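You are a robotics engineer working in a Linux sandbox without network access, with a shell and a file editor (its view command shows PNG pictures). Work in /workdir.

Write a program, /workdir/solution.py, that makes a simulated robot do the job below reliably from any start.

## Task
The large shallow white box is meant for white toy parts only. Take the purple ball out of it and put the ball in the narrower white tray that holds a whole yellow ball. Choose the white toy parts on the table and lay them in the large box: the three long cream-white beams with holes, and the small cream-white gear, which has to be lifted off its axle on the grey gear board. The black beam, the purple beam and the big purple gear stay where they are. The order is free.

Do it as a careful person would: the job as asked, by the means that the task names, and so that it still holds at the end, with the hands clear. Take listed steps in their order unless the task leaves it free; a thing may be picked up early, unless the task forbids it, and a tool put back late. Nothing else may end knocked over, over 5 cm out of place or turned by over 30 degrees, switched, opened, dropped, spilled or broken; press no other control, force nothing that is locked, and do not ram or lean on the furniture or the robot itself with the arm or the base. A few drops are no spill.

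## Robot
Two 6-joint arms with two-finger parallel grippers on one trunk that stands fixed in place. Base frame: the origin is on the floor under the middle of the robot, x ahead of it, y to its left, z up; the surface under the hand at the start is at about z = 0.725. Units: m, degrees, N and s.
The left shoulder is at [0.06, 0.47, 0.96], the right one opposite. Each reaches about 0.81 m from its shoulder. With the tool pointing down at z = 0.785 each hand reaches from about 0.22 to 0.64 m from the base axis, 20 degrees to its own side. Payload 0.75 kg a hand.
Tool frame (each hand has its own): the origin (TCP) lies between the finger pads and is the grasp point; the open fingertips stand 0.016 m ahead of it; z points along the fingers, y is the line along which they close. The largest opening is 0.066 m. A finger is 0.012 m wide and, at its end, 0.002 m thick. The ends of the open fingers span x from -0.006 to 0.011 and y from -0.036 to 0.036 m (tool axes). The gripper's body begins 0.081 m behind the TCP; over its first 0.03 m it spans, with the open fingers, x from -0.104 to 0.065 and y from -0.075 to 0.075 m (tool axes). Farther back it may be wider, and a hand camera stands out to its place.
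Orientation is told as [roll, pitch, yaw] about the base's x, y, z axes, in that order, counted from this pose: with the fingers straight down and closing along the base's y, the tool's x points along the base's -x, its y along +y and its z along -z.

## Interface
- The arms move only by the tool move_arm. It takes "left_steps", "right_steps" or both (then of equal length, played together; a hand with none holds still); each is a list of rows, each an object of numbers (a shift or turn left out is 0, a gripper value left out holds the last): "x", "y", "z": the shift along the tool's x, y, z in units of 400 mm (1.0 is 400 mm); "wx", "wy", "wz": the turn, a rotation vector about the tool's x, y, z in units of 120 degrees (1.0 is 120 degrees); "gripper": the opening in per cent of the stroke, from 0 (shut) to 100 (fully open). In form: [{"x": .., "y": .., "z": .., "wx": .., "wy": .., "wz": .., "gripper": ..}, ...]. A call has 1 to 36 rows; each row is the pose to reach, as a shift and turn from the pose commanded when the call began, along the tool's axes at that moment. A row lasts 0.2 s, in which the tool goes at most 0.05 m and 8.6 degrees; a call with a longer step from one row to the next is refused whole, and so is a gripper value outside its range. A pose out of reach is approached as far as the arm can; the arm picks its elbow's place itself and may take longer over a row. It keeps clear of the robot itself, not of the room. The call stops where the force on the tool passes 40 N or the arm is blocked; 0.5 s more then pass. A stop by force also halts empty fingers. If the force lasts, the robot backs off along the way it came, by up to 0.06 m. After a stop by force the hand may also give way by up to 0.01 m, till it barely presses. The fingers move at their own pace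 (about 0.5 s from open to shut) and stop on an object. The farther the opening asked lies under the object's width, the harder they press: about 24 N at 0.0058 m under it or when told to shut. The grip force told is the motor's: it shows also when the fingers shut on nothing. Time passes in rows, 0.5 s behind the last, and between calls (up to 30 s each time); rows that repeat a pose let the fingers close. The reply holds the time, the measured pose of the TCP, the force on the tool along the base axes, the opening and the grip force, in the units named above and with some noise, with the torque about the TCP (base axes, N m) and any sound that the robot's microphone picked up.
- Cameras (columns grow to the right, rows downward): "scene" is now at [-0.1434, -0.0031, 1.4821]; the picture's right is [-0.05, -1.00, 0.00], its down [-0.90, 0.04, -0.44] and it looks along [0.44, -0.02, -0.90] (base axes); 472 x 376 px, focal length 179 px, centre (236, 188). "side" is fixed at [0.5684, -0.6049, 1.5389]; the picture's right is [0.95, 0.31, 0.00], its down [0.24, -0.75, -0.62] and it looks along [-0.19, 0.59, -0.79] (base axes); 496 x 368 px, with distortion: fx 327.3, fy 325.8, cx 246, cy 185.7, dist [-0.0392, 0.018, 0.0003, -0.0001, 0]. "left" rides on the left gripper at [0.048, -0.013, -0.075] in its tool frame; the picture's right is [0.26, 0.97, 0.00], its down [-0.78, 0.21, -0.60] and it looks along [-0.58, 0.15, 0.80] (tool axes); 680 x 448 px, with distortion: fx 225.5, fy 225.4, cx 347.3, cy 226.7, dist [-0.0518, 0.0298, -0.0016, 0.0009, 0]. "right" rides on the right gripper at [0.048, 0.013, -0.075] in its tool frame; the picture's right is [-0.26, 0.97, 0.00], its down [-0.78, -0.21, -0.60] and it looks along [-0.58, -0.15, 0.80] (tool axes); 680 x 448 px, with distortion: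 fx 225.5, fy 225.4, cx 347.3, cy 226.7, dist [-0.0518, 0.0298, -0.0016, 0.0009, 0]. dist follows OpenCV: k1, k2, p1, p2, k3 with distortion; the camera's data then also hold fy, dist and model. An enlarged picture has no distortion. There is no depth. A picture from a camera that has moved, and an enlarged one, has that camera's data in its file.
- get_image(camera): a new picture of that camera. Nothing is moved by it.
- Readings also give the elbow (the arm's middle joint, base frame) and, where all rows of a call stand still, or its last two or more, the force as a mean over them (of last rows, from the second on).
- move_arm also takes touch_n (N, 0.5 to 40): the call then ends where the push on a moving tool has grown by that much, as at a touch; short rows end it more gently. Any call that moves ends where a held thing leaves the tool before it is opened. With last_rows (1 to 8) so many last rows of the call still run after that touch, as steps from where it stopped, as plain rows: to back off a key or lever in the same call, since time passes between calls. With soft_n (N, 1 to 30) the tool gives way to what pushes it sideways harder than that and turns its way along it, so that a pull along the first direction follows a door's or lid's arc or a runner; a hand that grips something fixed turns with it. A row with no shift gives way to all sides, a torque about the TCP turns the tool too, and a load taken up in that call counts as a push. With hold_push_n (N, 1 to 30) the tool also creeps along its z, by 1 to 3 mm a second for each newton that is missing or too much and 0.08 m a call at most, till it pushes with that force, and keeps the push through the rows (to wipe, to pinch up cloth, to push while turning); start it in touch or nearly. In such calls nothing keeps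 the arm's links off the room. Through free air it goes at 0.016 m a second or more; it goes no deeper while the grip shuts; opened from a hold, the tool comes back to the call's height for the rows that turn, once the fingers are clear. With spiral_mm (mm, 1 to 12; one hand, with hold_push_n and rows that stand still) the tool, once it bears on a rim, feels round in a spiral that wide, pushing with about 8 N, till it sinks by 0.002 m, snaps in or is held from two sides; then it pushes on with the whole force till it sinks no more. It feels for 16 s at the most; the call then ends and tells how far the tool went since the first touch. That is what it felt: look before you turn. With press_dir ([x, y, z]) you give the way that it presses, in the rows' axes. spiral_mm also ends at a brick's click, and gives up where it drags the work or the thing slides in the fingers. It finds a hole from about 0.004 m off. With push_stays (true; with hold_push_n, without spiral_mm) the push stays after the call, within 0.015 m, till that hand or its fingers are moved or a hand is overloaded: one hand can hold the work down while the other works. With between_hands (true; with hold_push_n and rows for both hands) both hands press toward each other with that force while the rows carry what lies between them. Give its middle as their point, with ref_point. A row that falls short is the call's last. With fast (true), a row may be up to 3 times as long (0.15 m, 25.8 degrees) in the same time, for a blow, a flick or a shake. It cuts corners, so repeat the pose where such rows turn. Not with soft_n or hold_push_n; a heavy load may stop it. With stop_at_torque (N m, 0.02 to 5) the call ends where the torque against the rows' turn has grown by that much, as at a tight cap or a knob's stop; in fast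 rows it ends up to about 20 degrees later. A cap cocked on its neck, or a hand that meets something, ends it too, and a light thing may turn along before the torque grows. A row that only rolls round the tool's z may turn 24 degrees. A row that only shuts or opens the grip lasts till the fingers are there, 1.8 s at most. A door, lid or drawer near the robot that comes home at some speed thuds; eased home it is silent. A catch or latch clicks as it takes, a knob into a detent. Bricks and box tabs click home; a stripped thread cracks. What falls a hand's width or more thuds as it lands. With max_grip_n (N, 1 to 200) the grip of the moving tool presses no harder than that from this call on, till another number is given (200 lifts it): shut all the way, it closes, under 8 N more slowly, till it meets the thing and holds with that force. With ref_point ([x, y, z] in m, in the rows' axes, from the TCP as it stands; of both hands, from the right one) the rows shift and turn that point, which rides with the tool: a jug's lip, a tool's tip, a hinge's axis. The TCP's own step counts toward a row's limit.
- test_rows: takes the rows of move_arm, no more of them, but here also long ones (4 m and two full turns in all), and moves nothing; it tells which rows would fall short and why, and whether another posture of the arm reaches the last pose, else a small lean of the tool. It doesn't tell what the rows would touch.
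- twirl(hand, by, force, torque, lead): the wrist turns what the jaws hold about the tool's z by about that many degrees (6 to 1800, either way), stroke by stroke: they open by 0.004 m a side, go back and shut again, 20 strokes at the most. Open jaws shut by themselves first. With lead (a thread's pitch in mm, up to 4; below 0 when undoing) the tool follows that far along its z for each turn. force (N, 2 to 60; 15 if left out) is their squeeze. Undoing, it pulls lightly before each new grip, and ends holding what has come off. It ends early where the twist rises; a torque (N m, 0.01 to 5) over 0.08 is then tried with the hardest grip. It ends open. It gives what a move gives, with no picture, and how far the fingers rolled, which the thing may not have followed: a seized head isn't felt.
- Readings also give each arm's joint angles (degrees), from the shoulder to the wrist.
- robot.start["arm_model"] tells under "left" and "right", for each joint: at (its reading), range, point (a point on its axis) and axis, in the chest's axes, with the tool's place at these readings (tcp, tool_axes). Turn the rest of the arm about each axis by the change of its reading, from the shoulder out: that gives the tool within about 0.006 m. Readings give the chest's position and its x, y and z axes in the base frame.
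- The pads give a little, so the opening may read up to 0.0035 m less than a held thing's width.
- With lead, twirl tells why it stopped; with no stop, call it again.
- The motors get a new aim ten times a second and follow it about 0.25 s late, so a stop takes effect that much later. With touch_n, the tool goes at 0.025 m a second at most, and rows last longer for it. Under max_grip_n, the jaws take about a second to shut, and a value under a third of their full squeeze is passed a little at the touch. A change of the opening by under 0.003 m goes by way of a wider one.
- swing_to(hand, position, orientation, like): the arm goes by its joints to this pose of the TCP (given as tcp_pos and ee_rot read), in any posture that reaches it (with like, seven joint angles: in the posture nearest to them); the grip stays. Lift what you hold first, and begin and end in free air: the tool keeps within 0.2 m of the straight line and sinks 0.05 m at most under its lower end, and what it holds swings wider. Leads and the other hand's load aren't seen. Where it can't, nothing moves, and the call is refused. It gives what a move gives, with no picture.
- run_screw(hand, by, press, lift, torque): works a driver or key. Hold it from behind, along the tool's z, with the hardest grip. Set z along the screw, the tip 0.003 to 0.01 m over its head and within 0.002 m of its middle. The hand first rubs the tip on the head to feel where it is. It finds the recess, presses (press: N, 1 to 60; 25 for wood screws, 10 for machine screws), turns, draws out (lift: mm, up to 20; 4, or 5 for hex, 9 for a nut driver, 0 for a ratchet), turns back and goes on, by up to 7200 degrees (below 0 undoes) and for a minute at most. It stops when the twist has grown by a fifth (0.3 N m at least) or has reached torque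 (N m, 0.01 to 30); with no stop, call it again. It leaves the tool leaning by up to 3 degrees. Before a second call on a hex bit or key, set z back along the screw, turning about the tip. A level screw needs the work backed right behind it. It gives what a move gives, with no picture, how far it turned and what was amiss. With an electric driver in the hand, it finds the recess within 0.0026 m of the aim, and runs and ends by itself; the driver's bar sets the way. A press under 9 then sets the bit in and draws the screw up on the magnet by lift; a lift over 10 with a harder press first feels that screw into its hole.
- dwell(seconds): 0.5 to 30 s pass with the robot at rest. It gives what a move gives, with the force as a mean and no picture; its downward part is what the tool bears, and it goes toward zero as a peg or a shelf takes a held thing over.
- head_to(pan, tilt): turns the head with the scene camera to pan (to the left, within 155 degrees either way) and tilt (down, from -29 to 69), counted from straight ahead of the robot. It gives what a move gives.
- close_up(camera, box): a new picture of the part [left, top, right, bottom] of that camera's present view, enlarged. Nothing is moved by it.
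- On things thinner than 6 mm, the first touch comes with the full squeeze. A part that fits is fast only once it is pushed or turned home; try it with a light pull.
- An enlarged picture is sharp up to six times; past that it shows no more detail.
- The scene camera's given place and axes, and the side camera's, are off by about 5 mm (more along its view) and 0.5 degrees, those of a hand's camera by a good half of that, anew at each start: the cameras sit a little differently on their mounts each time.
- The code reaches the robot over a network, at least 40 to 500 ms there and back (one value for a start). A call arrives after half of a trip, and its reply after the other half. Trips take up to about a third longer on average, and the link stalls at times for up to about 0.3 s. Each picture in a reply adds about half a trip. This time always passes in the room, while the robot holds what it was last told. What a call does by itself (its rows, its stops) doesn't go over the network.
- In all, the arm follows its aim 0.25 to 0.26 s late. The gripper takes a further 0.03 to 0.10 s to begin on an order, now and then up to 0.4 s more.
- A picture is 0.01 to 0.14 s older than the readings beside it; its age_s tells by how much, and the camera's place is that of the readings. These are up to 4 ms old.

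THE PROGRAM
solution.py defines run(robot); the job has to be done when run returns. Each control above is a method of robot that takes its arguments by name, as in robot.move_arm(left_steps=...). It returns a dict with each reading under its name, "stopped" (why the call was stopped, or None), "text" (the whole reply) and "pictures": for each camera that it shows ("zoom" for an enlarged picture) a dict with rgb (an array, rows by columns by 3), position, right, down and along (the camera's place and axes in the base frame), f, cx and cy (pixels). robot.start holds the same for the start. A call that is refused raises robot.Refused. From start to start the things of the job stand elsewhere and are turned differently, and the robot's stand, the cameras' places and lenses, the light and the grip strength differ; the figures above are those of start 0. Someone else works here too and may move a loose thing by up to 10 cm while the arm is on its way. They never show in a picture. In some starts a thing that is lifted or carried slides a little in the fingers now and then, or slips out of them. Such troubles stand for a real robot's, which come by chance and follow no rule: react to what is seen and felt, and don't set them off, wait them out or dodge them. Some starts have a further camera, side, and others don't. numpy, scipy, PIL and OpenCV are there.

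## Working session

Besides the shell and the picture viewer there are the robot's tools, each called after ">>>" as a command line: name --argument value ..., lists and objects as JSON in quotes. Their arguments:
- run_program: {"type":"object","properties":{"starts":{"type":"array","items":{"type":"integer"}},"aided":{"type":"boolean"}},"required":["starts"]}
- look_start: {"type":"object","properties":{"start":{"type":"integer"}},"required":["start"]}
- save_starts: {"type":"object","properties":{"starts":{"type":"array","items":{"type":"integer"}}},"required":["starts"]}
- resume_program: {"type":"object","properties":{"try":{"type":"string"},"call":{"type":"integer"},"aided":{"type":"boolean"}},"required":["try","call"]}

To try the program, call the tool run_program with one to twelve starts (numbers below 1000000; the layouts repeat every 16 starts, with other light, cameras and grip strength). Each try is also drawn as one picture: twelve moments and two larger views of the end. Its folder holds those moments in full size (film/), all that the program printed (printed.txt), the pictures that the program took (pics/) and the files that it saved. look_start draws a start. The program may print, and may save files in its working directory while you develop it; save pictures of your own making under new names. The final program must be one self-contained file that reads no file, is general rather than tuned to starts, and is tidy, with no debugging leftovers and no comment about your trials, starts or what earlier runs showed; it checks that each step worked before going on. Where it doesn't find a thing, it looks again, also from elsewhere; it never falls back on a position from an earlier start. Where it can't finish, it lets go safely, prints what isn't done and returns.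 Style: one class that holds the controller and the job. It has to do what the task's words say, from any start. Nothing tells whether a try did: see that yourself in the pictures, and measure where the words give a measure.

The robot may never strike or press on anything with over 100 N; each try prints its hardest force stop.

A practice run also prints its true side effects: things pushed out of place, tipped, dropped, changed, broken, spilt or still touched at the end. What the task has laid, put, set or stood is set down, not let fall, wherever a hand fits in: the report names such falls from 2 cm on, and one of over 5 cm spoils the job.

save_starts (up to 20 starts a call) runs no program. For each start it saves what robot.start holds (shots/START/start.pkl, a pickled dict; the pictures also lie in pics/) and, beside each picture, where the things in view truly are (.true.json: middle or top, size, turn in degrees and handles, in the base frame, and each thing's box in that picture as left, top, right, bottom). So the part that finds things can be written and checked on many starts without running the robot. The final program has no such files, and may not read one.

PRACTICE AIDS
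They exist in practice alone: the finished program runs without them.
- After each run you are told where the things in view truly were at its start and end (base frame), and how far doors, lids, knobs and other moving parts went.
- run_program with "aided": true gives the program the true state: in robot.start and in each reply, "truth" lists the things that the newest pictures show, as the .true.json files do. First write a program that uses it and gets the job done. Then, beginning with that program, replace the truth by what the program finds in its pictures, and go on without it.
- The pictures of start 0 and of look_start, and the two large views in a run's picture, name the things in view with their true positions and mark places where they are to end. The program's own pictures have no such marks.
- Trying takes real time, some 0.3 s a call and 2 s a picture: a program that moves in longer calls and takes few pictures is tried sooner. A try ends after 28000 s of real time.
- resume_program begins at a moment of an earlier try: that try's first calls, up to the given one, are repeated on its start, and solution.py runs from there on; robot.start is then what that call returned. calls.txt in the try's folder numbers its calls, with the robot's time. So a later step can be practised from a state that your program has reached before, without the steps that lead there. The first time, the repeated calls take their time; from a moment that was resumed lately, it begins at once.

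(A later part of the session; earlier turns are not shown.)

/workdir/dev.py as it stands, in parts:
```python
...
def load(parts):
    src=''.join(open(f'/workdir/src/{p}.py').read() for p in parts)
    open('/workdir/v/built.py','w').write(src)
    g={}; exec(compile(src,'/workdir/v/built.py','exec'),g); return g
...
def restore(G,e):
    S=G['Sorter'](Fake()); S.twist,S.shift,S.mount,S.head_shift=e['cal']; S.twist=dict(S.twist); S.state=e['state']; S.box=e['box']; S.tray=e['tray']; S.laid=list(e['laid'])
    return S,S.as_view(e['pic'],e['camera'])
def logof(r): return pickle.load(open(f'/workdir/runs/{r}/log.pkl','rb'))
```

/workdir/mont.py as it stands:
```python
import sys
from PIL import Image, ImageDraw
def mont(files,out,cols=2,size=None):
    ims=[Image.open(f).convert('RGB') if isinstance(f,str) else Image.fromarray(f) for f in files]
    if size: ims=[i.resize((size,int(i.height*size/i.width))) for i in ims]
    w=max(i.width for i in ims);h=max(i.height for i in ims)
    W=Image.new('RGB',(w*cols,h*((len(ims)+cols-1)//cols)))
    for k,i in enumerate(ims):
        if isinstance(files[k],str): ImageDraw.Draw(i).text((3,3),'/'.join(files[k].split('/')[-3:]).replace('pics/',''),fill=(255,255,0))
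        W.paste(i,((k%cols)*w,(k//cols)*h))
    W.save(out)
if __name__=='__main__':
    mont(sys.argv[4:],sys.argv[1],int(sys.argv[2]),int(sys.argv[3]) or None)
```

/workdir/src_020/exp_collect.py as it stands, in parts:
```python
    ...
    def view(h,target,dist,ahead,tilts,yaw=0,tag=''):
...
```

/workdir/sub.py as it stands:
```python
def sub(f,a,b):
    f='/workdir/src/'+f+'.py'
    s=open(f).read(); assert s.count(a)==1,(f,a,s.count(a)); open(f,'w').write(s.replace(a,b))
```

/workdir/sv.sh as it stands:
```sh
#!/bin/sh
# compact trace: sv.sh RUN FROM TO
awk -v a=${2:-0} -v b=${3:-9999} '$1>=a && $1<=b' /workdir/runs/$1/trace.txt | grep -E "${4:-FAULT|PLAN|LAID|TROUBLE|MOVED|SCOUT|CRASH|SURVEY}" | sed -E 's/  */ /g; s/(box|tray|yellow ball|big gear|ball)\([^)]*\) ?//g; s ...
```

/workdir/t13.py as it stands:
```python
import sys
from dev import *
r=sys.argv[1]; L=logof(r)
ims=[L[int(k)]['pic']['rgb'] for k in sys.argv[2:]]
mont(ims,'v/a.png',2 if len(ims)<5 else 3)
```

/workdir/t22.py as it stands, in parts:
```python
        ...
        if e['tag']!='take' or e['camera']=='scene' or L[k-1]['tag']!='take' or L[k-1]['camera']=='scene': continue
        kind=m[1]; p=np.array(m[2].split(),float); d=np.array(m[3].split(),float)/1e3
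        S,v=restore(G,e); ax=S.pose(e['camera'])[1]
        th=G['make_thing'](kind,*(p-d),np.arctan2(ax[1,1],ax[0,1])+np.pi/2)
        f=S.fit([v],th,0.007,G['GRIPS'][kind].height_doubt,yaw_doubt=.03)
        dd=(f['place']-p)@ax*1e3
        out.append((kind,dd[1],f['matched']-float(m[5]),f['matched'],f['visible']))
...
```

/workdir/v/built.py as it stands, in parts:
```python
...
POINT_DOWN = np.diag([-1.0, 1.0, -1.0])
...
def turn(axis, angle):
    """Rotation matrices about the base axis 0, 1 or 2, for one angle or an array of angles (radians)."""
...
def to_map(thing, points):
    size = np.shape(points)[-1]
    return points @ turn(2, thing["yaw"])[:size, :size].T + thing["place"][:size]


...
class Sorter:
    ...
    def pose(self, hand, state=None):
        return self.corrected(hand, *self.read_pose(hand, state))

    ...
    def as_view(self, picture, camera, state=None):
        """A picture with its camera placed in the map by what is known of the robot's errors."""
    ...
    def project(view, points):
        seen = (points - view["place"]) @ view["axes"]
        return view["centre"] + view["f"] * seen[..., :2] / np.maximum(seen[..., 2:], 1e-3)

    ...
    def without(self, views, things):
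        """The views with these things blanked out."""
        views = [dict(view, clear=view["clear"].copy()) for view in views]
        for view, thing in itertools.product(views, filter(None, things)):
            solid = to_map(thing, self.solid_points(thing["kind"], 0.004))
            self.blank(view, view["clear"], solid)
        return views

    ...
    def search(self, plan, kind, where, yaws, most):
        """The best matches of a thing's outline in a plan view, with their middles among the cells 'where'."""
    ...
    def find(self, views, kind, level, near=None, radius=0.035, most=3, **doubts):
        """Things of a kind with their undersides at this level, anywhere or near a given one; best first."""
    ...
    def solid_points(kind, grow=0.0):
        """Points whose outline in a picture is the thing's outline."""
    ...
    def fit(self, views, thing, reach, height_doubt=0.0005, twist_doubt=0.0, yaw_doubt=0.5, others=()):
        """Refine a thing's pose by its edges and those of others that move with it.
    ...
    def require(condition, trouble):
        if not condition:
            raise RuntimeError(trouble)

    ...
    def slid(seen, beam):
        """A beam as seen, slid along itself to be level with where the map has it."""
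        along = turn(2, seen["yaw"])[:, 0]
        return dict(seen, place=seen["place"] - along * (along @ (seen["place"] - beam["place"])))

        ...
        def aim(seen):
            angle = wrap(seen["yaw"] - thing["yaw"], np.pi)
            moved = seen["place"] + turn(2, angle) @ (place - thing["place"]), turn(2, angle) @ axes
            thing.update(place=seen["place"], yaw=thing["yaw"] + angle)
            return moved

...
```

```bash
cd /workdir && python3 - <<'EOF'
from sub import sub
sub('vision','''        run = np.r_[0, np.cumsum(np.linalg.norm(np.diff(pixels[hull], axis=0), axis=1))]
''','''        run = np.r_[0, np.cumsum(np.linalg.norm(np.diff(points[hull], axis=0), axis=1))]
''') if False else None
sub('vision','''    def fit(self, views, thing, reach, height_doubt=0.0005, twist_doubt=0.0, yaw_doubt=0.5, others=()):''',
'''    def fit(self, views, thing, reach, height_doubt=0.0005, twist_doubt=0.0, yaw_doubt=0.5, others=(), length_doubt=0.05):''')
sub('vision','''                if ((solid - view["place"]) @ view["axes"][:, 2]).min() > 0.01:
''','''                solid = solid[(solid - view["place"]) @ view["axes"][:, 2] > 0.045]
                if len(solid) > 100:
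''')
sub('vision','''np.array([0.05, 0.05, height_doubt, 1e-5''','''np.array([length_doubt, 0.05, height_doubt, 1e-5''')
sub('vision','''place=thing["place"] + change[:3], yaw''','''place=to_map(thing, change[:3]), yaw''')
sub('job','''            seen = self.fit([view], thing, 0.007, height_doubt, yaw_doubt=0.03)
''','''            seen = self.fit([view], thing, 0.007, height_doubt, yaw_doubt=0.03, length_doubt=1e-4 if kind == "beam" else 0.05)
''')
sub('job','''aim(self.slid(seen, thing) if kind == "beam" else seen)''','''aim(seen)''')
EOF
sed -i "s/yaw_doubt=.03)/yaw_doubt=.03,length_doubt=1e-4 if kind=='beam' else .05)/; s/p=np.array(m\[2\].split(),float); d=/p=np.array(m[2].split(),float); d=/" t22.py
python3 - <<'EOF'
import re
s=open('/workdir/t22.py').read()
s=s.replace("dd=(f['place']-p)@ax*1e3","ya=np.array([np.cos(f['yaw']),np.sin(f['yaw']),0]); dd=f['place']-p\n        if kind=='beam': dd=dd-ya*(ya@dd)\n        dd=dd@ax*1e3")
open('/workdir/t22.py','w').write(s)
EOF
python3 t22.py 017; python3 t22.py 020; python3 t22.py 018
```

```text
beam 36 rms 0.09 dm -0.017 min m 0.76 min v 0.53
gear 12 rms 0.02 dm 0.002 min m 0.72 min v 0.88
ball 12 rms 0.03 dm -0.001 min m 0.87 min v 1.0
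020_start0 65 gear diff tool [0. 0. 0.] m 0.0 0.0 v 1.0 1.0
020_start13 22 beam diff tool [-0.5 -1.3 -1.8] m 0.0 0.74 v 0.04 0.74
020_start13 27 beam diff tool [-0.6 -1.6 -2.2] m 0.0 0.56 v 0.06 0.84
020_start4 31 beam diff tool [0.1 8.6 1.2] m 1.0 0.14 v 0.47 0.61
beam 27 rms 1.7 dm -0.008 min m 0.14 min v 0.52
gear 9 rms 0.03 dm 0.002 min m 0.0 min v 0.91
ball 10 rms 0.03 dm 0.001 min m 0.89 min v 1.0
beam 36 rms 0.04 dm -0.018 min m 0.87 min v 0.54
gear 12 rms 0.04 dm 0.007 min m 0.72 min v 0.89
ball 12 rms 0.02 dm -0.003 min m 0.9 min v 1.0
```

```bash
cd /workdir && cat > t23.py <<'EOF'
import sys,re
from dev import *
G=load(['head','motion','vision','calib','survey','plan','job'])
ims=[]
for a in sys.argv[1:]:
    r,k=a.rsplit(':',1); k=int(k); L=logof(r); e=L[k]
    l=[l for l in open(f'runs/{r}/trace.txt') if re.search(rf' fit .* pic {k}$',l)][-1]
    m=re.search(r'fit (beam|gear|ball) \[(.*?)\] d \[(.*?)\]',l); kind=m[1]; p=np.array(m[2].split(),float)-np.array(m[3].split(),float)/1e3
    S,v=restore(G,e); ax=S.pose(e['camera'])[1]
    th=G['make_thing'](kind,*p,np.arctan2(ax[1,1],ax[0,1])+np.pi/2)
    f=S.fit([v],th,0.007,G['GRIPS'][kind].height_doubt,yaw_doubt=.03,length_doubt=1e-4 if kind=='beam' else .05)
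    print(a,kind,p*1e3,(f['place']-p)*1e3,f['matched'],f['visible'],[np.array(t['centre'])*1e3 for t in e['truth'] if 'centre' in t and np.linalg.norm(np.array(t['centre'])-p)<.05])
    def ov(t):
        im=v['rgb'].copy(); P=G['to_map'](t,S.solid_points(kind)); P=P[(P-v['place'])@v['axes'][:,2]>.045]
        cv2.polylines(im,[cv2.convexHull((S.project(v,P)*16).round().astype(np.int32))],True,(255,0,0),1,cv2.LINE_AA,4); return im
    ims.append(ov(f))
mont(ims,'v/a.png',2)
EOF
python3 t23.py 020_start13:22 020_start13:27 020_start4:31 020_start0:65
```

```text
020_start13:22 beam [ 595.6 -177.2  727.1] [ 0.2 -1.3  1.8] 0.7415730337078652 0.7416666666666667 [array([ 584., -189.,  729.])]
020_start13:27 beam [ 595.2 -177.   727.1] [ 0.2 -1.6  2.3] 0.5643564356435643 0.8416666666666667 [array([ 584., -189.,  729.])]
020_start4:31 beam [411.8 -74.2 726.2] [-2.4 -1.3 -0.3] 0.136986301369863 0.6083333333333333 [array([385., -71., 729.])]
020_start0:65 gear [496.9 -76.7 727.5] [0. 0. 0.] 0.0 1.0 []
```

View /workdir/v/a.png

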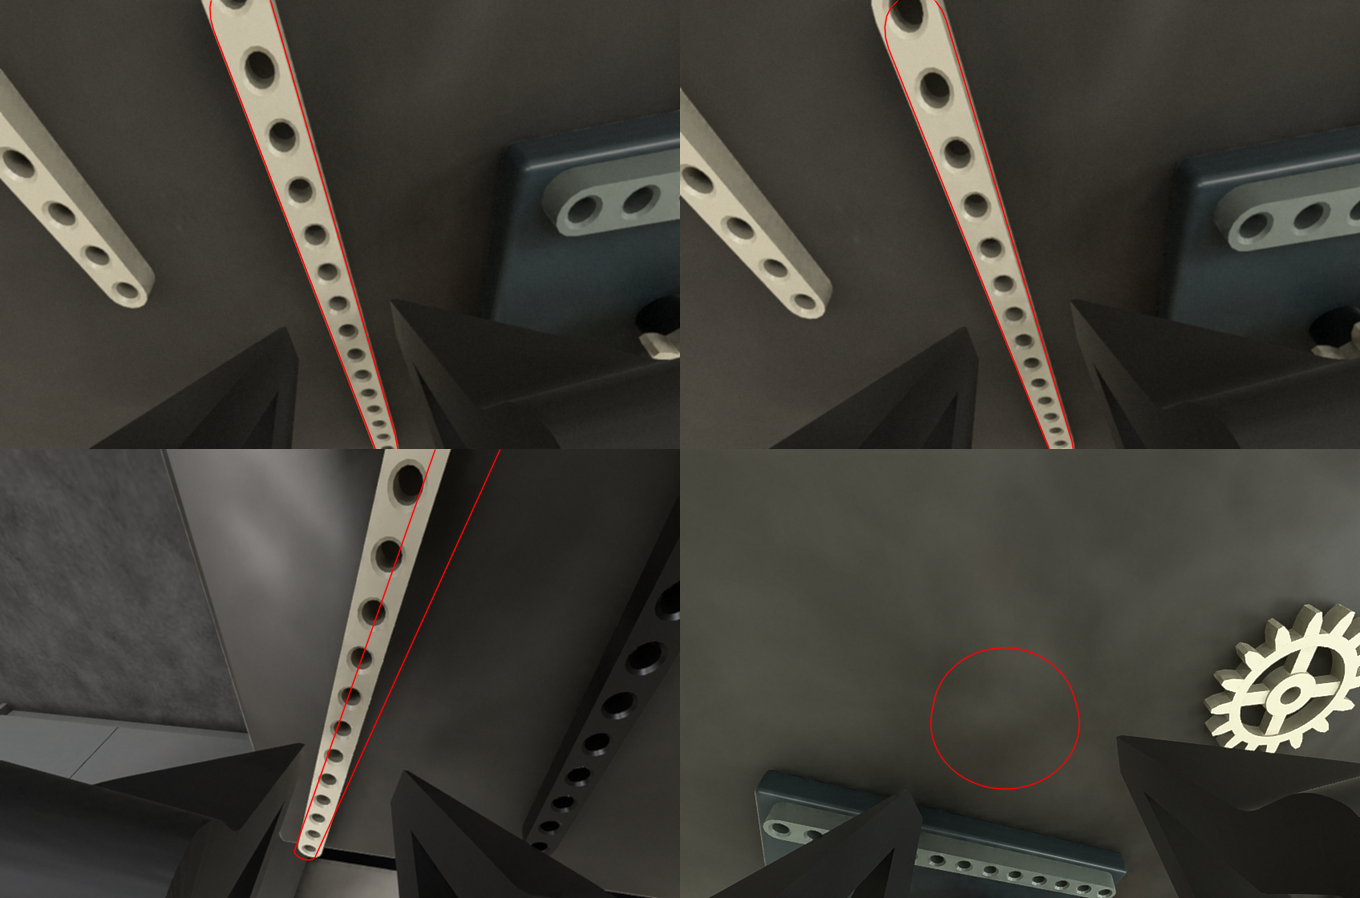

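```bash
cd /workdir && python3 - <<'EOF'
from sub import sub
sub('job','''            seen = self.fit([view], thing, 0.007, height_doubt, yaw_doubt=0.03, length_doubt=1e-4 if kind == "beam" else 0.05)
            self.require(seen["matched"] > 0.5,''','''            seen = self.fit([view], thing, 0.007, height_doubt, yaw_doubt=0.03, length_doubt=0.004)
            self.require(seen["matched"] > 0.4,''')
sub('plan','''@ turn(1, -pitch) @ turn(0, roll) @ POINT_DOWN''','''@ turn(0, roll) @ turn(1, -pitch) @ POINT_DOWN''')
EOF
sed -i "s/length_doubt=1e-4 if kind=='beam' else .05/length_doubt=0.004/" t22.py t23.py
python3 t22.py 017; python3 t22.py 020; python3 t22.py 018;  python3 t22.py 019; ./sv.sh 020_start13 400 | head -40
```

```text
beam 36 rms 0.09 dm 0.004 min m 0.73 min v 0.52
gear 12 rms 0.02 dm 0.004 min m 0.72 min v 0.88
ball 12 rms 0.03 dm -0.002 min m 0.87 min v 1.0
020_start0 65 gear diff tool [0. 0. 0.] m 0.0 0.0 v 1.0 1.0
020_start13 22 beam diff tool [-0.6 -1.2 -2.3] m 0.0 0.75 v 0.04 0.79
020_start13 27 beam diff tool [-0.5 -1.6 -2. ] m 0.0 0.66 v 0.06 0.81
020_start4 31 beam diff tool [0.1 8.5 1.2] m 1.0 0.11 v 0.47 0.63
beam 27 rms 1.68 dm 0.006 min m 0.11 min v 0.52
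gear 9 rms 0.03 dm 0.002 min m 0.0 min v 0.91
ball 10 rms 0.03 dm 0.001 min m 0.89 min v 1.0
beam 36 rms 0.04 dm -0.0 min m 0.87 min v 0.55
gear 12 rms 0.04 dm 0.008 min m 0.7 min v 0.89
ball 12 rms 0.03 dm -0.002 min m 0.91 min v 1.0
beam 17 rms 0.03 dm 0.008 min m 0.81 min v 0.57
gear 4 rms 0.02 dm 0.005 min m 0.97 min v 0.91
ball 8 rms 0.03 dm 0.004 min m 0.97 min v 1.0
 403.7 SURVEY pic 70 gear(0.596,-0.098,-0|0.98,0.96) beam(0.590,-0.183,5|0.99,1.00) beam(0.325,-0.036,87) beam(0.353,-0.067,84)
 409.9 SURVEY pic 71 gear(0.596,-0.098,-0|0.98,0.96) beam(0.590,-0.183,5|0.99,1.00) beam(0.325,-0.036,87) beam(0.353,-0.067,84)
 415.9 SURVEY pic 72 gear(0.596,-0.098,-0|0.98,0.96) beam(0.590,-0.183,5|0.99,1.00) beam(0.325,-0.036,87) beam(0.353,-0.067,84)
 419.5 SURVEY pic 73 gear(0.596,-0.098,-0|0.98,0.96) beam(0.590,-0.183,5|0.99,1.00) beam(0.325,-0.036,87) beam(0.353,-0.067,84)
 430.3 SURVEY pic 74 gear(0.596,-0.098,-0|0.98,0.96) beam(0.590,-0.183,5|0.99,1.00) beam(0.325,-0.036,87) beam(0.353,-0.067,84)
 437.1 SURVEY pic 75 gear(0.596,-0.098,-0|0.98,0.96) beam(0.590,-0.183,5|0.99,1.00) beam(0.539,0.338,173|0.70,1.00) beam(0.325,-0.036,87) beam(0.353,-0.067,84)
 441.0 SURVEY pic 76 gear(0.596,-0.098,-0|0.98,0.96) beam(0.590,-0.183,5|0.99,1.00) beam(0.539,0.338,173|0.70,1.00) beam(0.325,-0.036,87) beam(0.353,-0.067,84)
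 443.9 SURVEY pic 77 gear(0.596,-0.098,-0|0.98,0.96) beam(0.590,-0.183,5|0.99,1.00) beam(0.539,0.338,173|0.70,1.00) beam(0.325,-0.036,87) beam(0.353,-0.067,84)
 450.1 PLAN gear box 5.59 right p 32 roll -10 head 95
 477.7 FAULT drop at [ 0.503 -0.043 0.802]
 481.1 TROUBLE it slipped out of the fingers pic 82
 490.1 SURVEY pic 83 beam(0.590,-0.183,5|1.00,1.00) beam(0.353,-0.066,84) beam(0.325,-0.036,87)
 490.1 PLAN beam box 4.26 right p 40 roll 0 head 5
 502.2 TROUBLE the beam is not where the map has it pic 86
 512.0 SURVEY pic 87 beam(0.590,-0.183,5|0.99,1.00) beam(0.352,-0.063,84) beam(0.325,-0.035,87)
 512.0 PLAN beam box 5.87 right p 15 roll 0 head 5
 546.8 FAULT drop at [ 0.478 -0.122 0.811]
 550.0 TROUBLE it slipped out of the fingers pic 91
 558.6 SURVEY pic 92 beam(0.509,-0.134,80|0.86,0.95) beam(0.353,-0.066,84) beam(0.325,-0.035,87)
 558.6 PLAN beam box 3.61 right p 35 roll 0 head 80
 595.1 MOVED box [-7. 8. 0.] 0.3
 615.3 LAID beam [ 0.384 -0.052 0.728] 90 pic 103
 622.4 SURVEY pic 104 beam(0.349,-0.054,86) beam(0.407,-0.068,90) beam(0.321,-0.029,87)
 622.4 SCOUT
 630.6 SURVEY pic 105 beam(0.349,-0.054,86) beam(0.407,-0.068,90) beam(0.321,-0.029,87)
 637.2 SURVEY pic 106 beam(0.349,-0.054,86) beam(0.407,-0.068,90) beam(0.321,-0.029,87)
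 643.4 SURVEY pic 107 beam(0.349,-0.054,86) beam(0.407,-0.068,90) beam(0.321,-0.029,87)
 647.4 SURVEY pic 108 beam(0.349,-0.054,86) beam(0.407,-0.068,90) beam(0.321,-0.029,87)
 659.4 SURVEY pic 109 beam(0.349,-0.054,86) beam(0.407,-0.068,90) beam(0.321,-0.029,87)
 666.4 SURVEY pic 110 beam(0.539,0.339,173|0.71,1.00) beam(0.349,-0.054,86) beam(0.407,-0.068,90) beam(0.321,-0.029,87)
 666.4 PLAN beam box inf None
 666.4 TROUBLE no arm can bring the beam there pic 112
 673.0 SURVEY pic 113 beam(0.350,-0.056,86) beam(0.407,-0.068,90) beam(0.321,-0.026,88)
 673.0 SCOUT
 683.0 SURVEY pic 114 beam(0.350,-0.056,86) beam(0.407,-0.068,90) beam(0.321,-0.026,88)
 689.8 SURVEY pic 115 beam(0.350,-0.056,86) beam(0.407,-0.068,90) beam(0.321,-0.026,88)
 696.1 SURVEY pic 116 beam(0.350,-0.056,86) beam(0.407,-0.068,90) beam(0.321,-0.026,88)
 700.4 SURVEY pic 117 beam(0.350,-0.056,86) beam(0.407,-0.068,90) beam(0.321,-0.026,88)
 711.9 SURVEY pic 118 beam(0.350,-0.056,86) beam(0.407,-0.068,90) beam(0.321,-0.026,88)
 718.7 SURVEY pic 119 beam(0.540,0.338,173|0.71,1.00) beam(0.350,-0.056,86) beam(0.407,-0.068,90) beam(0.321,-0.026,88)
```

```bash
cd /workdir && python3 t13.py 020_start13 83 86 104 107; grep -E " pic (86|91)$" runs/020_start13/trace.txt | cut -c1-160; python3 - <<'EOF'
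from dev import *
L=logof('020_start13')
for k in (83,86,104,107): print(k,[(t['name'],t.get('centre',t.get('top'))) for t in L[k]['truth'] if 'gear' in t['name'] and 'board' not in t['name'] or 'box' in t['name']])
EOF
```

```text
 502.2   fit beam [ 0.6117 -0.169   0.7267] d [-2.5  1.6  1.7] 0.9 s 0.99 m 0.48 v 1.0 pic 86
 502.2 TROUBLE the beam is not where the map has it pic 86
 529.5   fit beam [ 0.5244 -0.1878  0.7271] d [-71.3 -10.4   0. ] -0.2 s 0.99 m 0.96 v 0.22 pic 91
 550.0 TROUBLE it slipped out of the fingers pic 91
83 [('small gear', [0.5, -0.041, 0.728])]
86 [('small gear', [0.5, -0.041, 0.728]), ('big gear', [0.59, -0.055, 0.758])]
104 [('small gear', [0.5, -0.041, 0.728])]
107 [('small gear', [0.5, -0.041, 0.728]), ('big gear', [0.59, -0.055, 0.758])]
```

View /workdir/v/a.png

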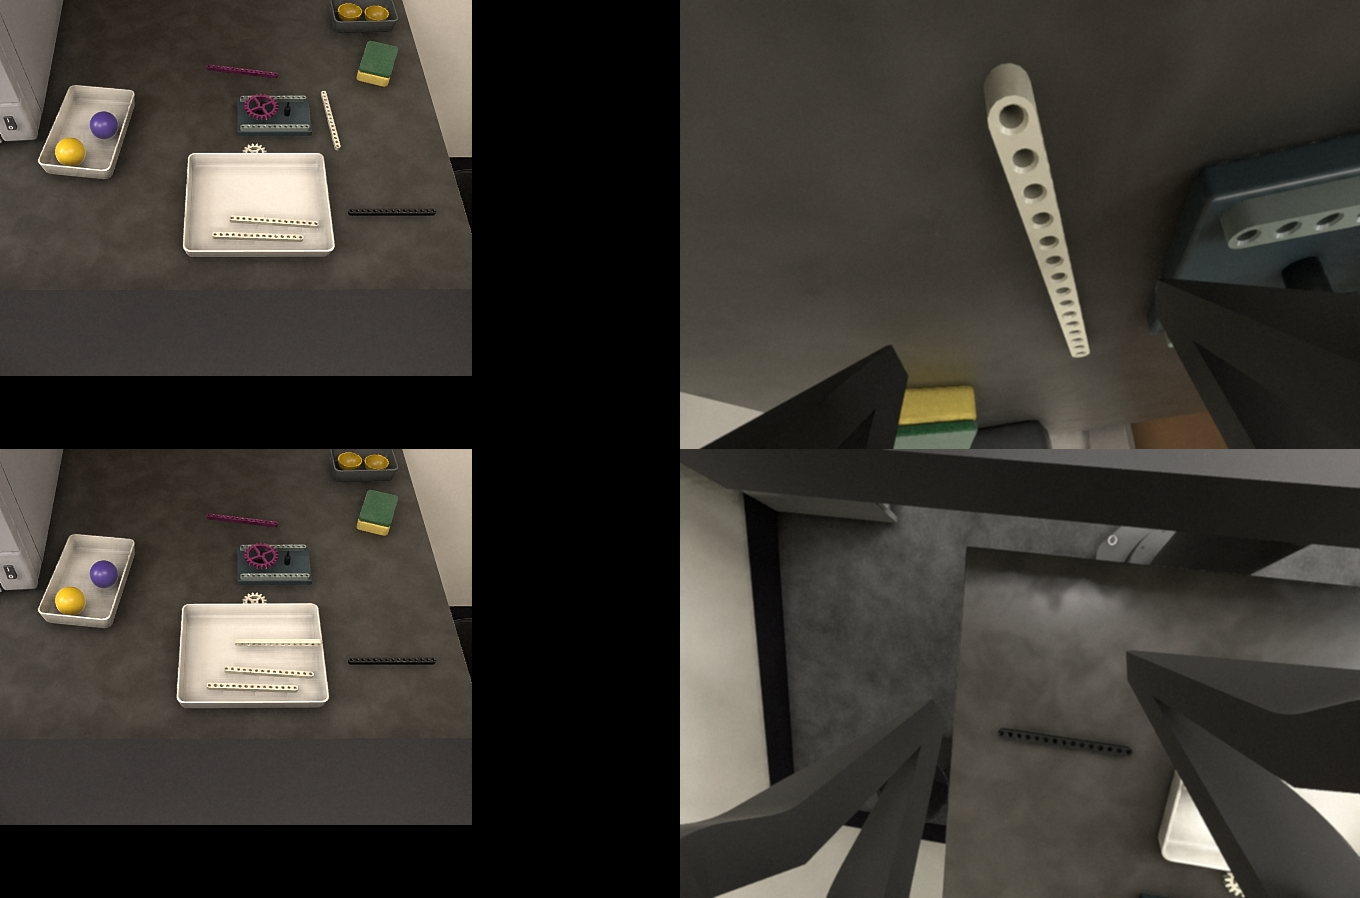

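```bash
cd /workdir && cat > t24.py <<'EOF'
import sys,re
from dev import *
G=load(['head','motion','vision','calib','survey','plan','job'])
# scores of loose-gear and beam candidates in survey/scout views, true or false
for r in sys.argv[1:]:
    L=logof(r); k=0; seen=set()
    while k<len(L):
        e=L[k]; n=3 if e['camera']=='scene' else 1
        if e['tag'] in('survey','scout') and e['box'] and k>3 and (e['tag']=='scout')==(n==1):
            S,_=restore(G,e); V=[S.as_view(x['pic'],x['camera']) for x in L[k:k+n]]
            T=sum((x['truth'] for x in L[k:k+n]),[])
            B=S.without(V,[S.box,S.tray]); o=[]
            for kind,name in(('gear','small gear'),('beam','beam')):
                tt=[np.array(t['centre']) for t in T if name in t['name'] and 'centre' in t and 'black' not in t['name'] and 'purple' not in t['name']]
                if kind=='gear' and any(t[2]>.75 for t in tt): continue
                for f in S.find(B,kind,G['TABLE'],most=3):
                    ok=any(np.linalg.norm(t[:2]-f['place'][:2])<.03 for t in tt)
                    key=(kind,n,tuple(np.round(f['place'][:2],2)),round(f['score'],1))
                    if f['score']>.64 and f['matched']>.5 and key not in seen and (not ok or f['score']<.9):
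                        seen.add(key); o.append(f"{'T' if ok else 'F'}:{kind}({f['place'][0]:.2f},{f['place'][1]:.2f}) s{f['score']:.2f} m{f['matched']:.2f} v{f['visible']:.2f}")
            if o: print(r,k,e['camera'],*o)
        k+=n
EOF
timeout 550 python3 t24.py 020_start13 020_start0 020_start4 2>&1 | cut -c1-200 | head -60; cat runs/01[78]_*/trace.txt | grep -c SCOUT
```

```text
020_start13 42 scene F:beam(0.57,-0.07) s0.76 m0.92 v1.36
020_start13 50 right F:beam(0.18,-0.56) s0.78 m0.96 v1.00 T:beam(0.57,-0.18) s0.65 m0.69 v0.48 F:beam(0.18,-0.05) s0.66 m0.58 v0.53
020_start13 51 scene F:beam(0.57,-0.07) s0.75 m0.91 v1.36
020_start13 54 right T:beam(0.58,-0.18) s0.64 m0.71 v0.47
020_start13 55 right F:beam(0.18,0.01) s0.72 m0.53 v1.00
020_start13 58 left F:beam(0.57,-0.08) s0.77 m0.99 v0.68 F:beam(0.51,-0.18) s0.67 m1.00 v0.47 T:beam(0.59,-0.18) s0.69 m0.77 v0.43
020_start13 59 left F:beam(0.54,0.34) s0.70 m1.00 v0.39
020_start13 63 right F:beam(0.18,-0.56) s0.71 m0.57 v1.00 F:beam(0.18,-0.04) s0.65 m0.60 v0.50
020_start13 64 right F:beam(0.18,0.00) s0.72 m0.53 v1.00
020_start13 66 right F:beam(0.50,-0.07) s0.67 m1.00 v0.24
020_start13 76 left T:beam(0.56,-0.18) s0.71 m0.80 v0.45
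020_start13 78 left F:beam(0.57,-0.09) s0.87 m0.98 v0.84 T:beam(0.59,-0.19) s0.74 m1.00 v0.43
020_start13 79 left F:beam(0.56,-0.07) s0.70 m0.97 v0.62
020_start13 83 scene T:gear(0.51,-0.03) s0.75 m1.00 v0.36 F:beam(0.65,-0.08) s0.72 m0.68 v1.43
020_start13 92 scene F:gear(0.51,-0.08) s0.65 m0.75 v0.53 T:beam(0.51,-0.13) s0.86 m0.95 v1.23
020_start13 104 scene T:gear(0.51,-0.03) s0.77 m1.00 v0.42
020_start13 108 right T:gear(0.50,-0.03) s0.77 m1.00 v0.42 F:gear(0.17,-0.17) s0.70 m0.64 v0.47 F:gear(0.17,-0.06) s0.65 m0.52 v0.42
020_start13 109 right T:gear(0.52,-0.03) s0.65 m0.61 v0.32
020_start13 110 right T:gear(0.51,-0.03) s0.80 m1.00 v0.53
020_start13 112 left F:gear(0.48,0.33) s0.65 m0.93 v0.23 F:gear(0.55,0.32) s0.64 m0.79 v0.20
020_start13 120 left F:gear(0.58,-0.13) s0.64 m0.72 v0.48
020_start13 121 left F:gear(0.53,0.32) s0.64 m0.90 v0.17
020_start13 127 right T:gear(0.51,-0.03) s0.66 m1.00 v0.24 F:gear(0.63,-0.11) s0.65 m0.65 v0.57
020_start13 130 left F:gear(0.56,0.32) s0.65 m0.82 v0.18
020_start13 131 left F:gear(0.55,0.40) s0.65 m0.69 v0.33 F:beam(0.65,-0.09) s0.76 m0.73 v1.00
020_start13 140 right F:gear(0.17,-0.23) s0.65 m0.52 v0.50
020_start13 144 right F:beam(0.18,-0.55) s0.79 m0.95 v1.00
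020_start13 160 left F:beam(0.57,-0.07) s0.75 m0.99 v0.62
020_start0 31 scene F:beam(0.88,-0.30) s0.86 m0.54 v2.00
020_start0 40 scene F:beam(0.56,-0.07) s0.76 m0.93 v1.40
020_start0 48 right F:beam(0.17,-0.28) s0.75 m0.95 v0.51
020_start0 52 right F:beam(0.17,-0.30) s0.75 m0.97 v0.50 F:beam(0.17,-0.56) s0.65 m0.80 v0.46
020_start0 56 right F:beam(0.17,-0.56) s0.66 m0.82 v0.46
020_start0 61 scene F:beam(0.64,-0.09) s0.68 m0.66 v1.48
020_start4 18 scene T:beam(0.44,0.19) s0.90 m1.00 v1.47
020_start4 27 scene F:beam(0.46,0.35) s0.84 m0.89 v2.00
020_start4 32 scene T:beam(0.36,0.03) s0.85 m1.00 v0.65
020_start4 41 scene T:beam(0.36,0.02) s0.85 m1.00 v0.67 F:beam(0.85,0.42) s0.79 m0.57 v2.00
020_start4 60 right F:beam(0.18,0.54) s0.67 m0.98 v0.44
020_start4 62 right F:beam(0.31,0.62) s0.75 m1.00 v0.38 F:beam(0.19,0.29) s0.64 m1.00 v0.25 F:beam(0.19,0.55) s0.66 m0.97 v0.27
020_start4 70 scene F:beam(0.53,0.40) s0.79 m0.71 v1.78
020_start4 73 right F:gear(0.62,-0.41) s0.67 m0.65 v0.28
020_start4 74 right F:gear(0.25,0.66) s0.77 m1.00 v0.38 F:gear(0.20,0.51) s0.65 m0.91 v0.29 F:gear(0.23,0.36) s0.68 m0.85 v0.46 F:beam(0.18,0.53) s0.68 m1.00 v0.40
020_start4 76 right F:gear(0.20,0.61) s0.72 m0.96 v0.40 F:gear(0.39,0.62) s0.68 m1.00 v0.23 F:gear(0.26,0.62) s0.67 m1.00 v0.33 F:beam(0.33,0.62) s0.74 m1.00 v0.35
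020_start4 78 scene F:beam(0.46,0.35) s0.85 m0.89 v2.00
020_start4 81 right F:gear(0.53,-0.11) s0.65 m0.58 v0.40
020_start4 82 right F:gear(0.16,0.67) s0.66 m1.00 v0.28
020_start4 84 right F:gear(0.43,0.40) s0.68 m1.00 v0.24 F:beam(0.30,0.62) s0.75 m1.00 v0.38
020_start4 89 right F:gear(0.25,0.66) s0.73 m1.00 v0.29 F:gear(0.20,0.51) s0.65 m0.97 v0.28 F:gear(0.23,0.35) s0.69 m0.83 v0.45
020_start4 93 left F:beam(0.47,0.34) s0.75 m0.97 v0.61 F:beam(0.52,0.39) s0.86 m0.84 v1.00 F:beam(0.17,0.45) s0.70 m0.95 v0.48
020_start4 97 right F:gear(0.63,-0.41) s0.67 m0.69 v0.27
020_start4 100 right F:gear(0.27,0.62) s0.66 m0.97 v0.33
020_start4 102 left F:beam(0.47,0.34) s0.73 m0.96 v0.57
020_start4 111 left F:beam(0.48,0.33) s0.72 m1.00 v0.47 F:beam(0.53,0.39) s0.86 m0.82 v1.00
020_start4 112 left F:beam(0.47,0.35) s0.71 m0.56 v0.45
020_start4 119 right F:gear(0.21,0.48) s0.65 m0.83 v0.24
020_start4 124 right F:gear(0.21,0.48) s0.65 m0.83 v0.25
020_start4 126 right F:beam(0.30,0.62) s0.75 m1.00 v0.40
020_start4 132 right F:beam(0.18,0.54) s0.65 m0.96 v0.43
020_start4 134 right F:beam(0.31,0.63) s0.75 m1.00 v0.41 F:beam(0.19,0.29) s0.65 m1.00 v0.28
3
```

```bash
cd /workdir && python3 - <<'EOF'
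import re,glob,numpy as np,pickle
rows={}
for d in sorted(glob.glob('runs/01[789]_*')+glob.glob('runs/020_*')):
    ls=open(d+'/trace.txt').read().split('\n')
    last=None
    for i,l in enumerate(ls):
        if 'PLAN' in l: last='plan'
        m=re.search(r' fit (beam|gear|ball) .* s (\S+) m (\S+) v (\S+) pic',l)
        if m and last=='plan' and 'go' in ls[i-1]:
            rows.setdefault(m[1],[]).append((float(m[2]),float(m[3]),d)); last=None
for k,v in rows.items():
    print(k,len(v),'lowest scores',sorted(x[0] for x in v)[:6],'lowest matched',sorted(x[1] for x in v)[:8])
EOF
```

```text
ball 42 lowest scores [0.62, 0.74, 0.76, 0.77, 0.77, 0.77] lowest matched [0.92, 0.95, 0.96, 0.98, 0.98, 0.98, 0.99, 0.99]
gear 62 lowest scores [0.69, 0.69, 0.69, 0.69, 0.69, 0.69] lowest matched [0.32, 0.32, 0.32, 0.32, 0.32, 0.33, 0.33, 0.35]
beam 126 lowest scores [0.6, 0.7, 0.71, 0.72, 0.75, 0.75] lowest matched [0.47, 0.48, 0.57, 0.57, 0.78, 0.8, 0.85, 0.89]
```

```bash
cd /workdir && ./sv.sh 020_start4 0 620 | cut -c1-170 | grep -v "^ *[0-9.]* SCOUT" | head -48; python3 t13.py 020_start4 18 27 32 41 70 78; grep -l SCOUT runs/01[78]_*/trace.txt
```

```text
 10.9 SURVEY pic 3 gear(0.501,0.349,-0|0.98,0.94) beam(0.544,0.183,18|1.00,1.00) beam(0.487,0.056,135|0.99,1.00) beam(0.398,-0.066,119|0.99,1.00) 
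 10.9 PLAN ball tray 0.12 left p -12 roll 0 head -37
 28.8 PLAN ball tray 0.13 left p -16 roll 0 head -37
 54.9 FAULT drop at [0.326 0.42 0.811]
 58.7 TROUBLE it slipped out of the fingers pic 12
 67.1 SURVEY pic 13 gear(0.501,0.349,-0|0.98,0.94) beam(0.544,0.183,18|1.00,1.00) beam(0.487,0.056,135|0.99,1.00) beam(0.398,-0.066,119|0.99,1.00) 
 67.1 PLAN beam box 1.35 left p 5 roll 0 head 18
 103.9 FAULT drop at [0.447 0.188 0.791]
 107.4 TROUBLE it slipped out of the fingers pic 17
 116.3 SURVEY pic 18 gear(0.501,0.349,-0|0.98,0.95) beam(0.487,0.056,135|0.99,1.00) beam(0.398,-0.066,119|0.99,1.00) beam(0.442,0.191,166|0.90,1.00) 
 116.3 PLAN beam box 1.61 left p 5 roll 0 head -45
 176.9 LAID beam [0.317 0.19 0.728] 135 pic 26
 182.5 SURVEY pic 27 gear(0.501,0.349,0|0.98,0.95) beam(0.398,-0.066,119|0.99,1.00) beam(0.442,0.191,166|0.90,1.00) beam(0.311,0.190,130)
 182.5 PLAN beam box 6.51 left p 20 roll -7 head -61
 220.5 FAULT drop at [0.36 0.026 0.793]
 224.3 TROUBLE it slipped out of the fingers pic 31
 235.0 SURVEY pic 32 gear(0.501,0.349,0|0.98,0.95) beam(0.442,0.191,166|0.90,1.00) beam(0.357,0.026,105|0.85,1.00) beam(0.311,0.191,130)
 235.0 PLAN beam box 1.38 left p -5 roll 0 head -14
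 292.9 LAID beam [0.286 0.17 0.728] 135 pic 40
 298.4 SURVEY pic 41 gear(0.501,0.349,-0|0.98,0.95) beam(0.360,0.025,105|0.85,1.00) beam(0.312,0.189,132) beam(0.286,0.174,129)
 298.4 PLAN beam box 3.83 left p 5 roll 0 head -75
 338.4 FAULT drop at [0.31 0.079 0.793]
 341.8 TROUBLE it slipped out of the fingers pic 45
 350.6 SURVEY pic 46 gear(0.501,0.349,0|0.98,0.95) beam(0.313,0.189,132) beam(0.296,0.161,129)
 372.8 SURVEY pic 52 gear(0.501,0.349,0|0.98,0.95) beam(0.313,0.189,132) beam(0.296,0.161,129)
 379.3 SURVEY pic 53 gear(0.501,0.349,0|0.98,0.95) beam(0.179,0.537,102|0.69,1.00) beam(0.313,0.189,132) beam(0.296,0.161,129)
 379.3 PLAN beam box inf None
 379.3 TROUBLE no arm can bring the beam there pic 55
 389.2 SURVEY pic 56 gear(0.501,0.349,-0|0.98,0.95) beam(0.311,0.191,130) beam(0.296,0.162,129)
 398.2 SURVEY pic 57 gear(0.501,0.349,-0|0.98,0.95) beam(0.311,0.191,130) beam(0.296,0.162,129)
 404.7 SURVEY pic 58 gear(0.501,0.349,-0|0.98,0.95) beam(0.311,0.191,130) beam(0.296,0.162,129)
 410.8 SURVEY pic 59 gear(0.501,0.349,-0|0.98,0.95) beam(0.311,0.191,130) beam(0.296,0.162,129)
 415.9 SURVEY pic 60 gear(0.501,0.349,-0|0.98,0.95) beam(0.329,0.625,2|0.74,1.00) beam(0.275,0.184,129) beam(0.306,0.195,129) beam(0.307,0.134,136)
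 415.9 PLAN beam box 2.87 left p -10 roll 0 head 2
 427.1 TROUBLE the beam is not where the map has it pic 63
 435.7 SURVEY pic 64 gear(0.501,0.349,0|0.98,0.95) beam(0.275,0.184,129) beam(0.306,0.195,129) beam(0.307,0.134,136)
 435.7 PLAN gear box 0.17 left p -8 roll 0 head -40
 466.2 FAULT drop at [0.327 0.148 0.799]
 469.9 TROUBLE it slipped out of the fingers pic 69
 478.6 SURVEY pic 70 beam(0.275,0.184,129) beam(0.306,0.195,129) beam(0.307,0.134,136)
 488.0 SURVEY pic 71 beam(0.275,0.184,129) beam(0.306,0.195,129) beam(0.307,0.134,136)
 494.7 SURVEY pic 72 beam(0.275,0.184,129) beam(0.306,0.195,129) beam(0.307,0.134,136)
 501.2 SURVEY pic 73 beam(0.275,0.184,129) beam(0.306,0.195,129) beam(0.307,0.134,136)
 506.6 SURVEY pic 74 beam(0.330,0.624,1|0.74,1.00) beam(0.275,0.184,129) beam(0.306,0.195,129) beam(0.307,0.134,136)
 506.6 PLAN beam box 6.16 left p -5 roll 0 head -179
 526.7 TROUBLE the beam is not where the map has it pic 77
 544.2 SURVEY pic 78 beam(0.275,0.184,129) beam(0.306,0.195,129) beam(0.307,0.134,136)
 553.1 SURVEY pic 79 beam(0.275,0.184,129) beam(0.306,0.195,129) beam(0.307,0.134,136)
runs/017_start25/trace.txt
runs/017_start33/trace.txt
runs/017_start38/trace.txt
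```

View /workdir/v/a.png

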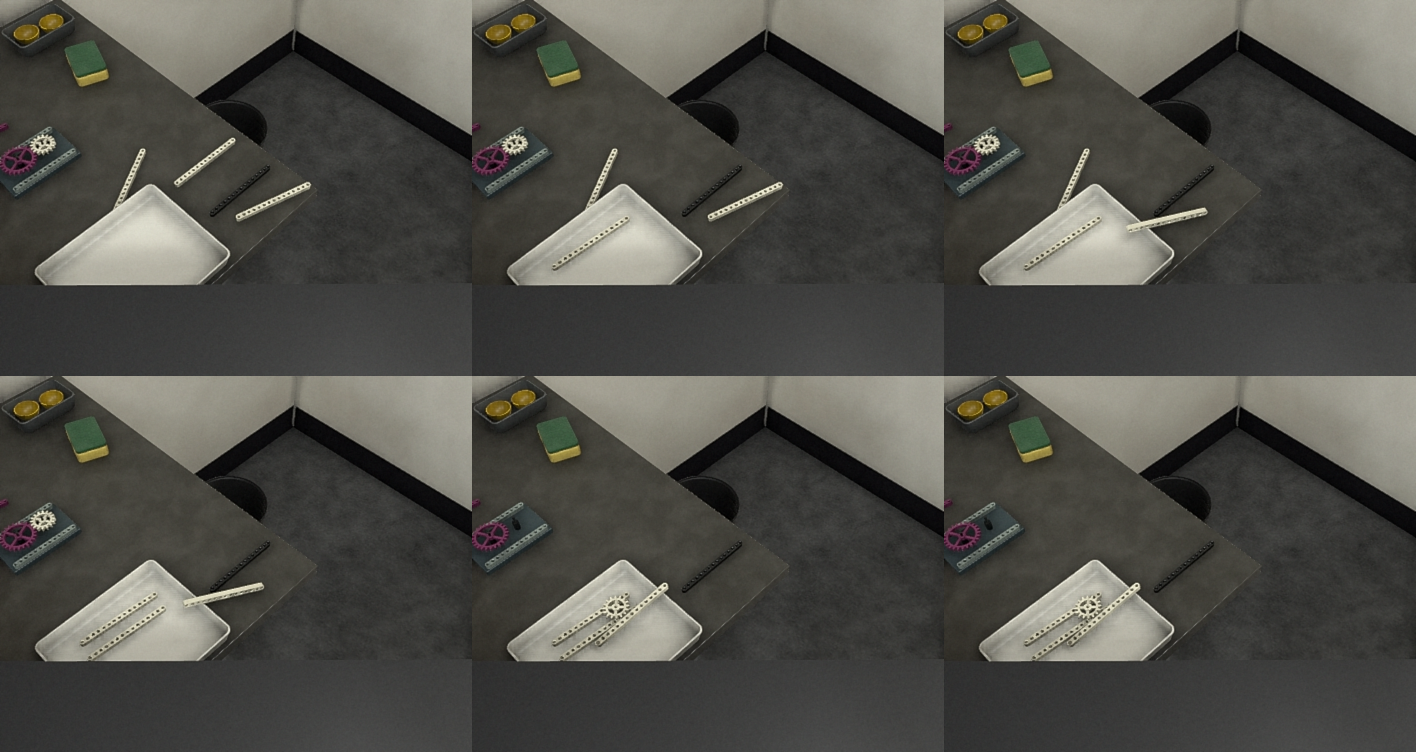

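```bash
cd /workdir && ls runs/020_start0 | head -20; cat t21.py | head -20; python3 t21.py 020_4_46 020_4_70 020_0_31 020_0_45; python3 - <<'EOF'
from dev import *
L=logof('020_start0')
for k in range(61,68): print(k,L[k]['camera'],L[k]['state']['time'],[t.get('centre') for t in L[k]['truth'] if t['name']=='small gear'],L[k]['state']['right_tcp_pos'])
EOF
```

```text
calls.txt
film
film.png
log.pkl
pics
printed.txt
solution.py
trace.txt
import sys
from dev import *
G=load(['head','motion','vision','calib','survey','plan','job']); TABLE=.725
ims=[]
for c in sys.argv[1:]:
    a,b,k=c.split('_'); k=int(k); L=logof(f'{a}_start{b}'); n=3 if L[k]['camera']=='scene' else 1
    S,_=restore(G,L[k]); vs=[restore(G,e)[1] for e in L[k:k+n]]
    if n==3: S.box=S.sure(S.find(vs,'box',TABLE,most=2))[0]
    f=S.find_laid(vs); plan=S.box_view(vs)
    lg=np.log(plan['rgb']+12); y=cv2.GaussianBlur(lg@[.5,.5,-1],(0,0),.8); y0=np.median(y[plan['seen']&(plan['beyond']<-.01)])
    im=plan['rgb'].astype(np.uint8); g=np.dstack([np.clip((y-y0)*1000+60,0,255).astype(np.uint8)]*3)
    for t in f:
        u=(G['to_map'](t,G['outline'](t['kind'])[0])-plan['grid'][0,0])/plan['cell']
        cv2.polylines(im,[u[:,::-1].round().astype(np.int32)],True,(0,0,255) if t.get('leaning') else (255,0,0))
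    h=im.shape[0]//2
    ims+=[np.ascontiguousarray(i[::-1,::-1]) for i in(im,g)]
mont(ims,'v/a.png',6,250)
61 scene 345.7 [[0.503, -0.082, 0.728]] [0.2501, -0.4005, 1.0809]
62 scene 345.7 [[0.503, -0.082, 0.728]] [0.2501, -0.4005, 1.0809]
63 scene 345.7 [[0.503, -0.082, 0.728]] [0.2501, -0.4005, 1.0809]
64 right 357.9 [[0.503, -0.082, 0.728]] [0.4954, -0.093, 0.8178]
65 right 361.7 [[0.463, -0.008, 0.728]] [0.5048, -0.0831, 0.7666]
66 scene 371.8 [[0.463, -0.008, 0.728]] [0.2497, -0.3997, 1.0812]
67 scene 371.8 [[0.463, -0.008, 0.728]] [0.2497, -0.3997, 1.0812]
```

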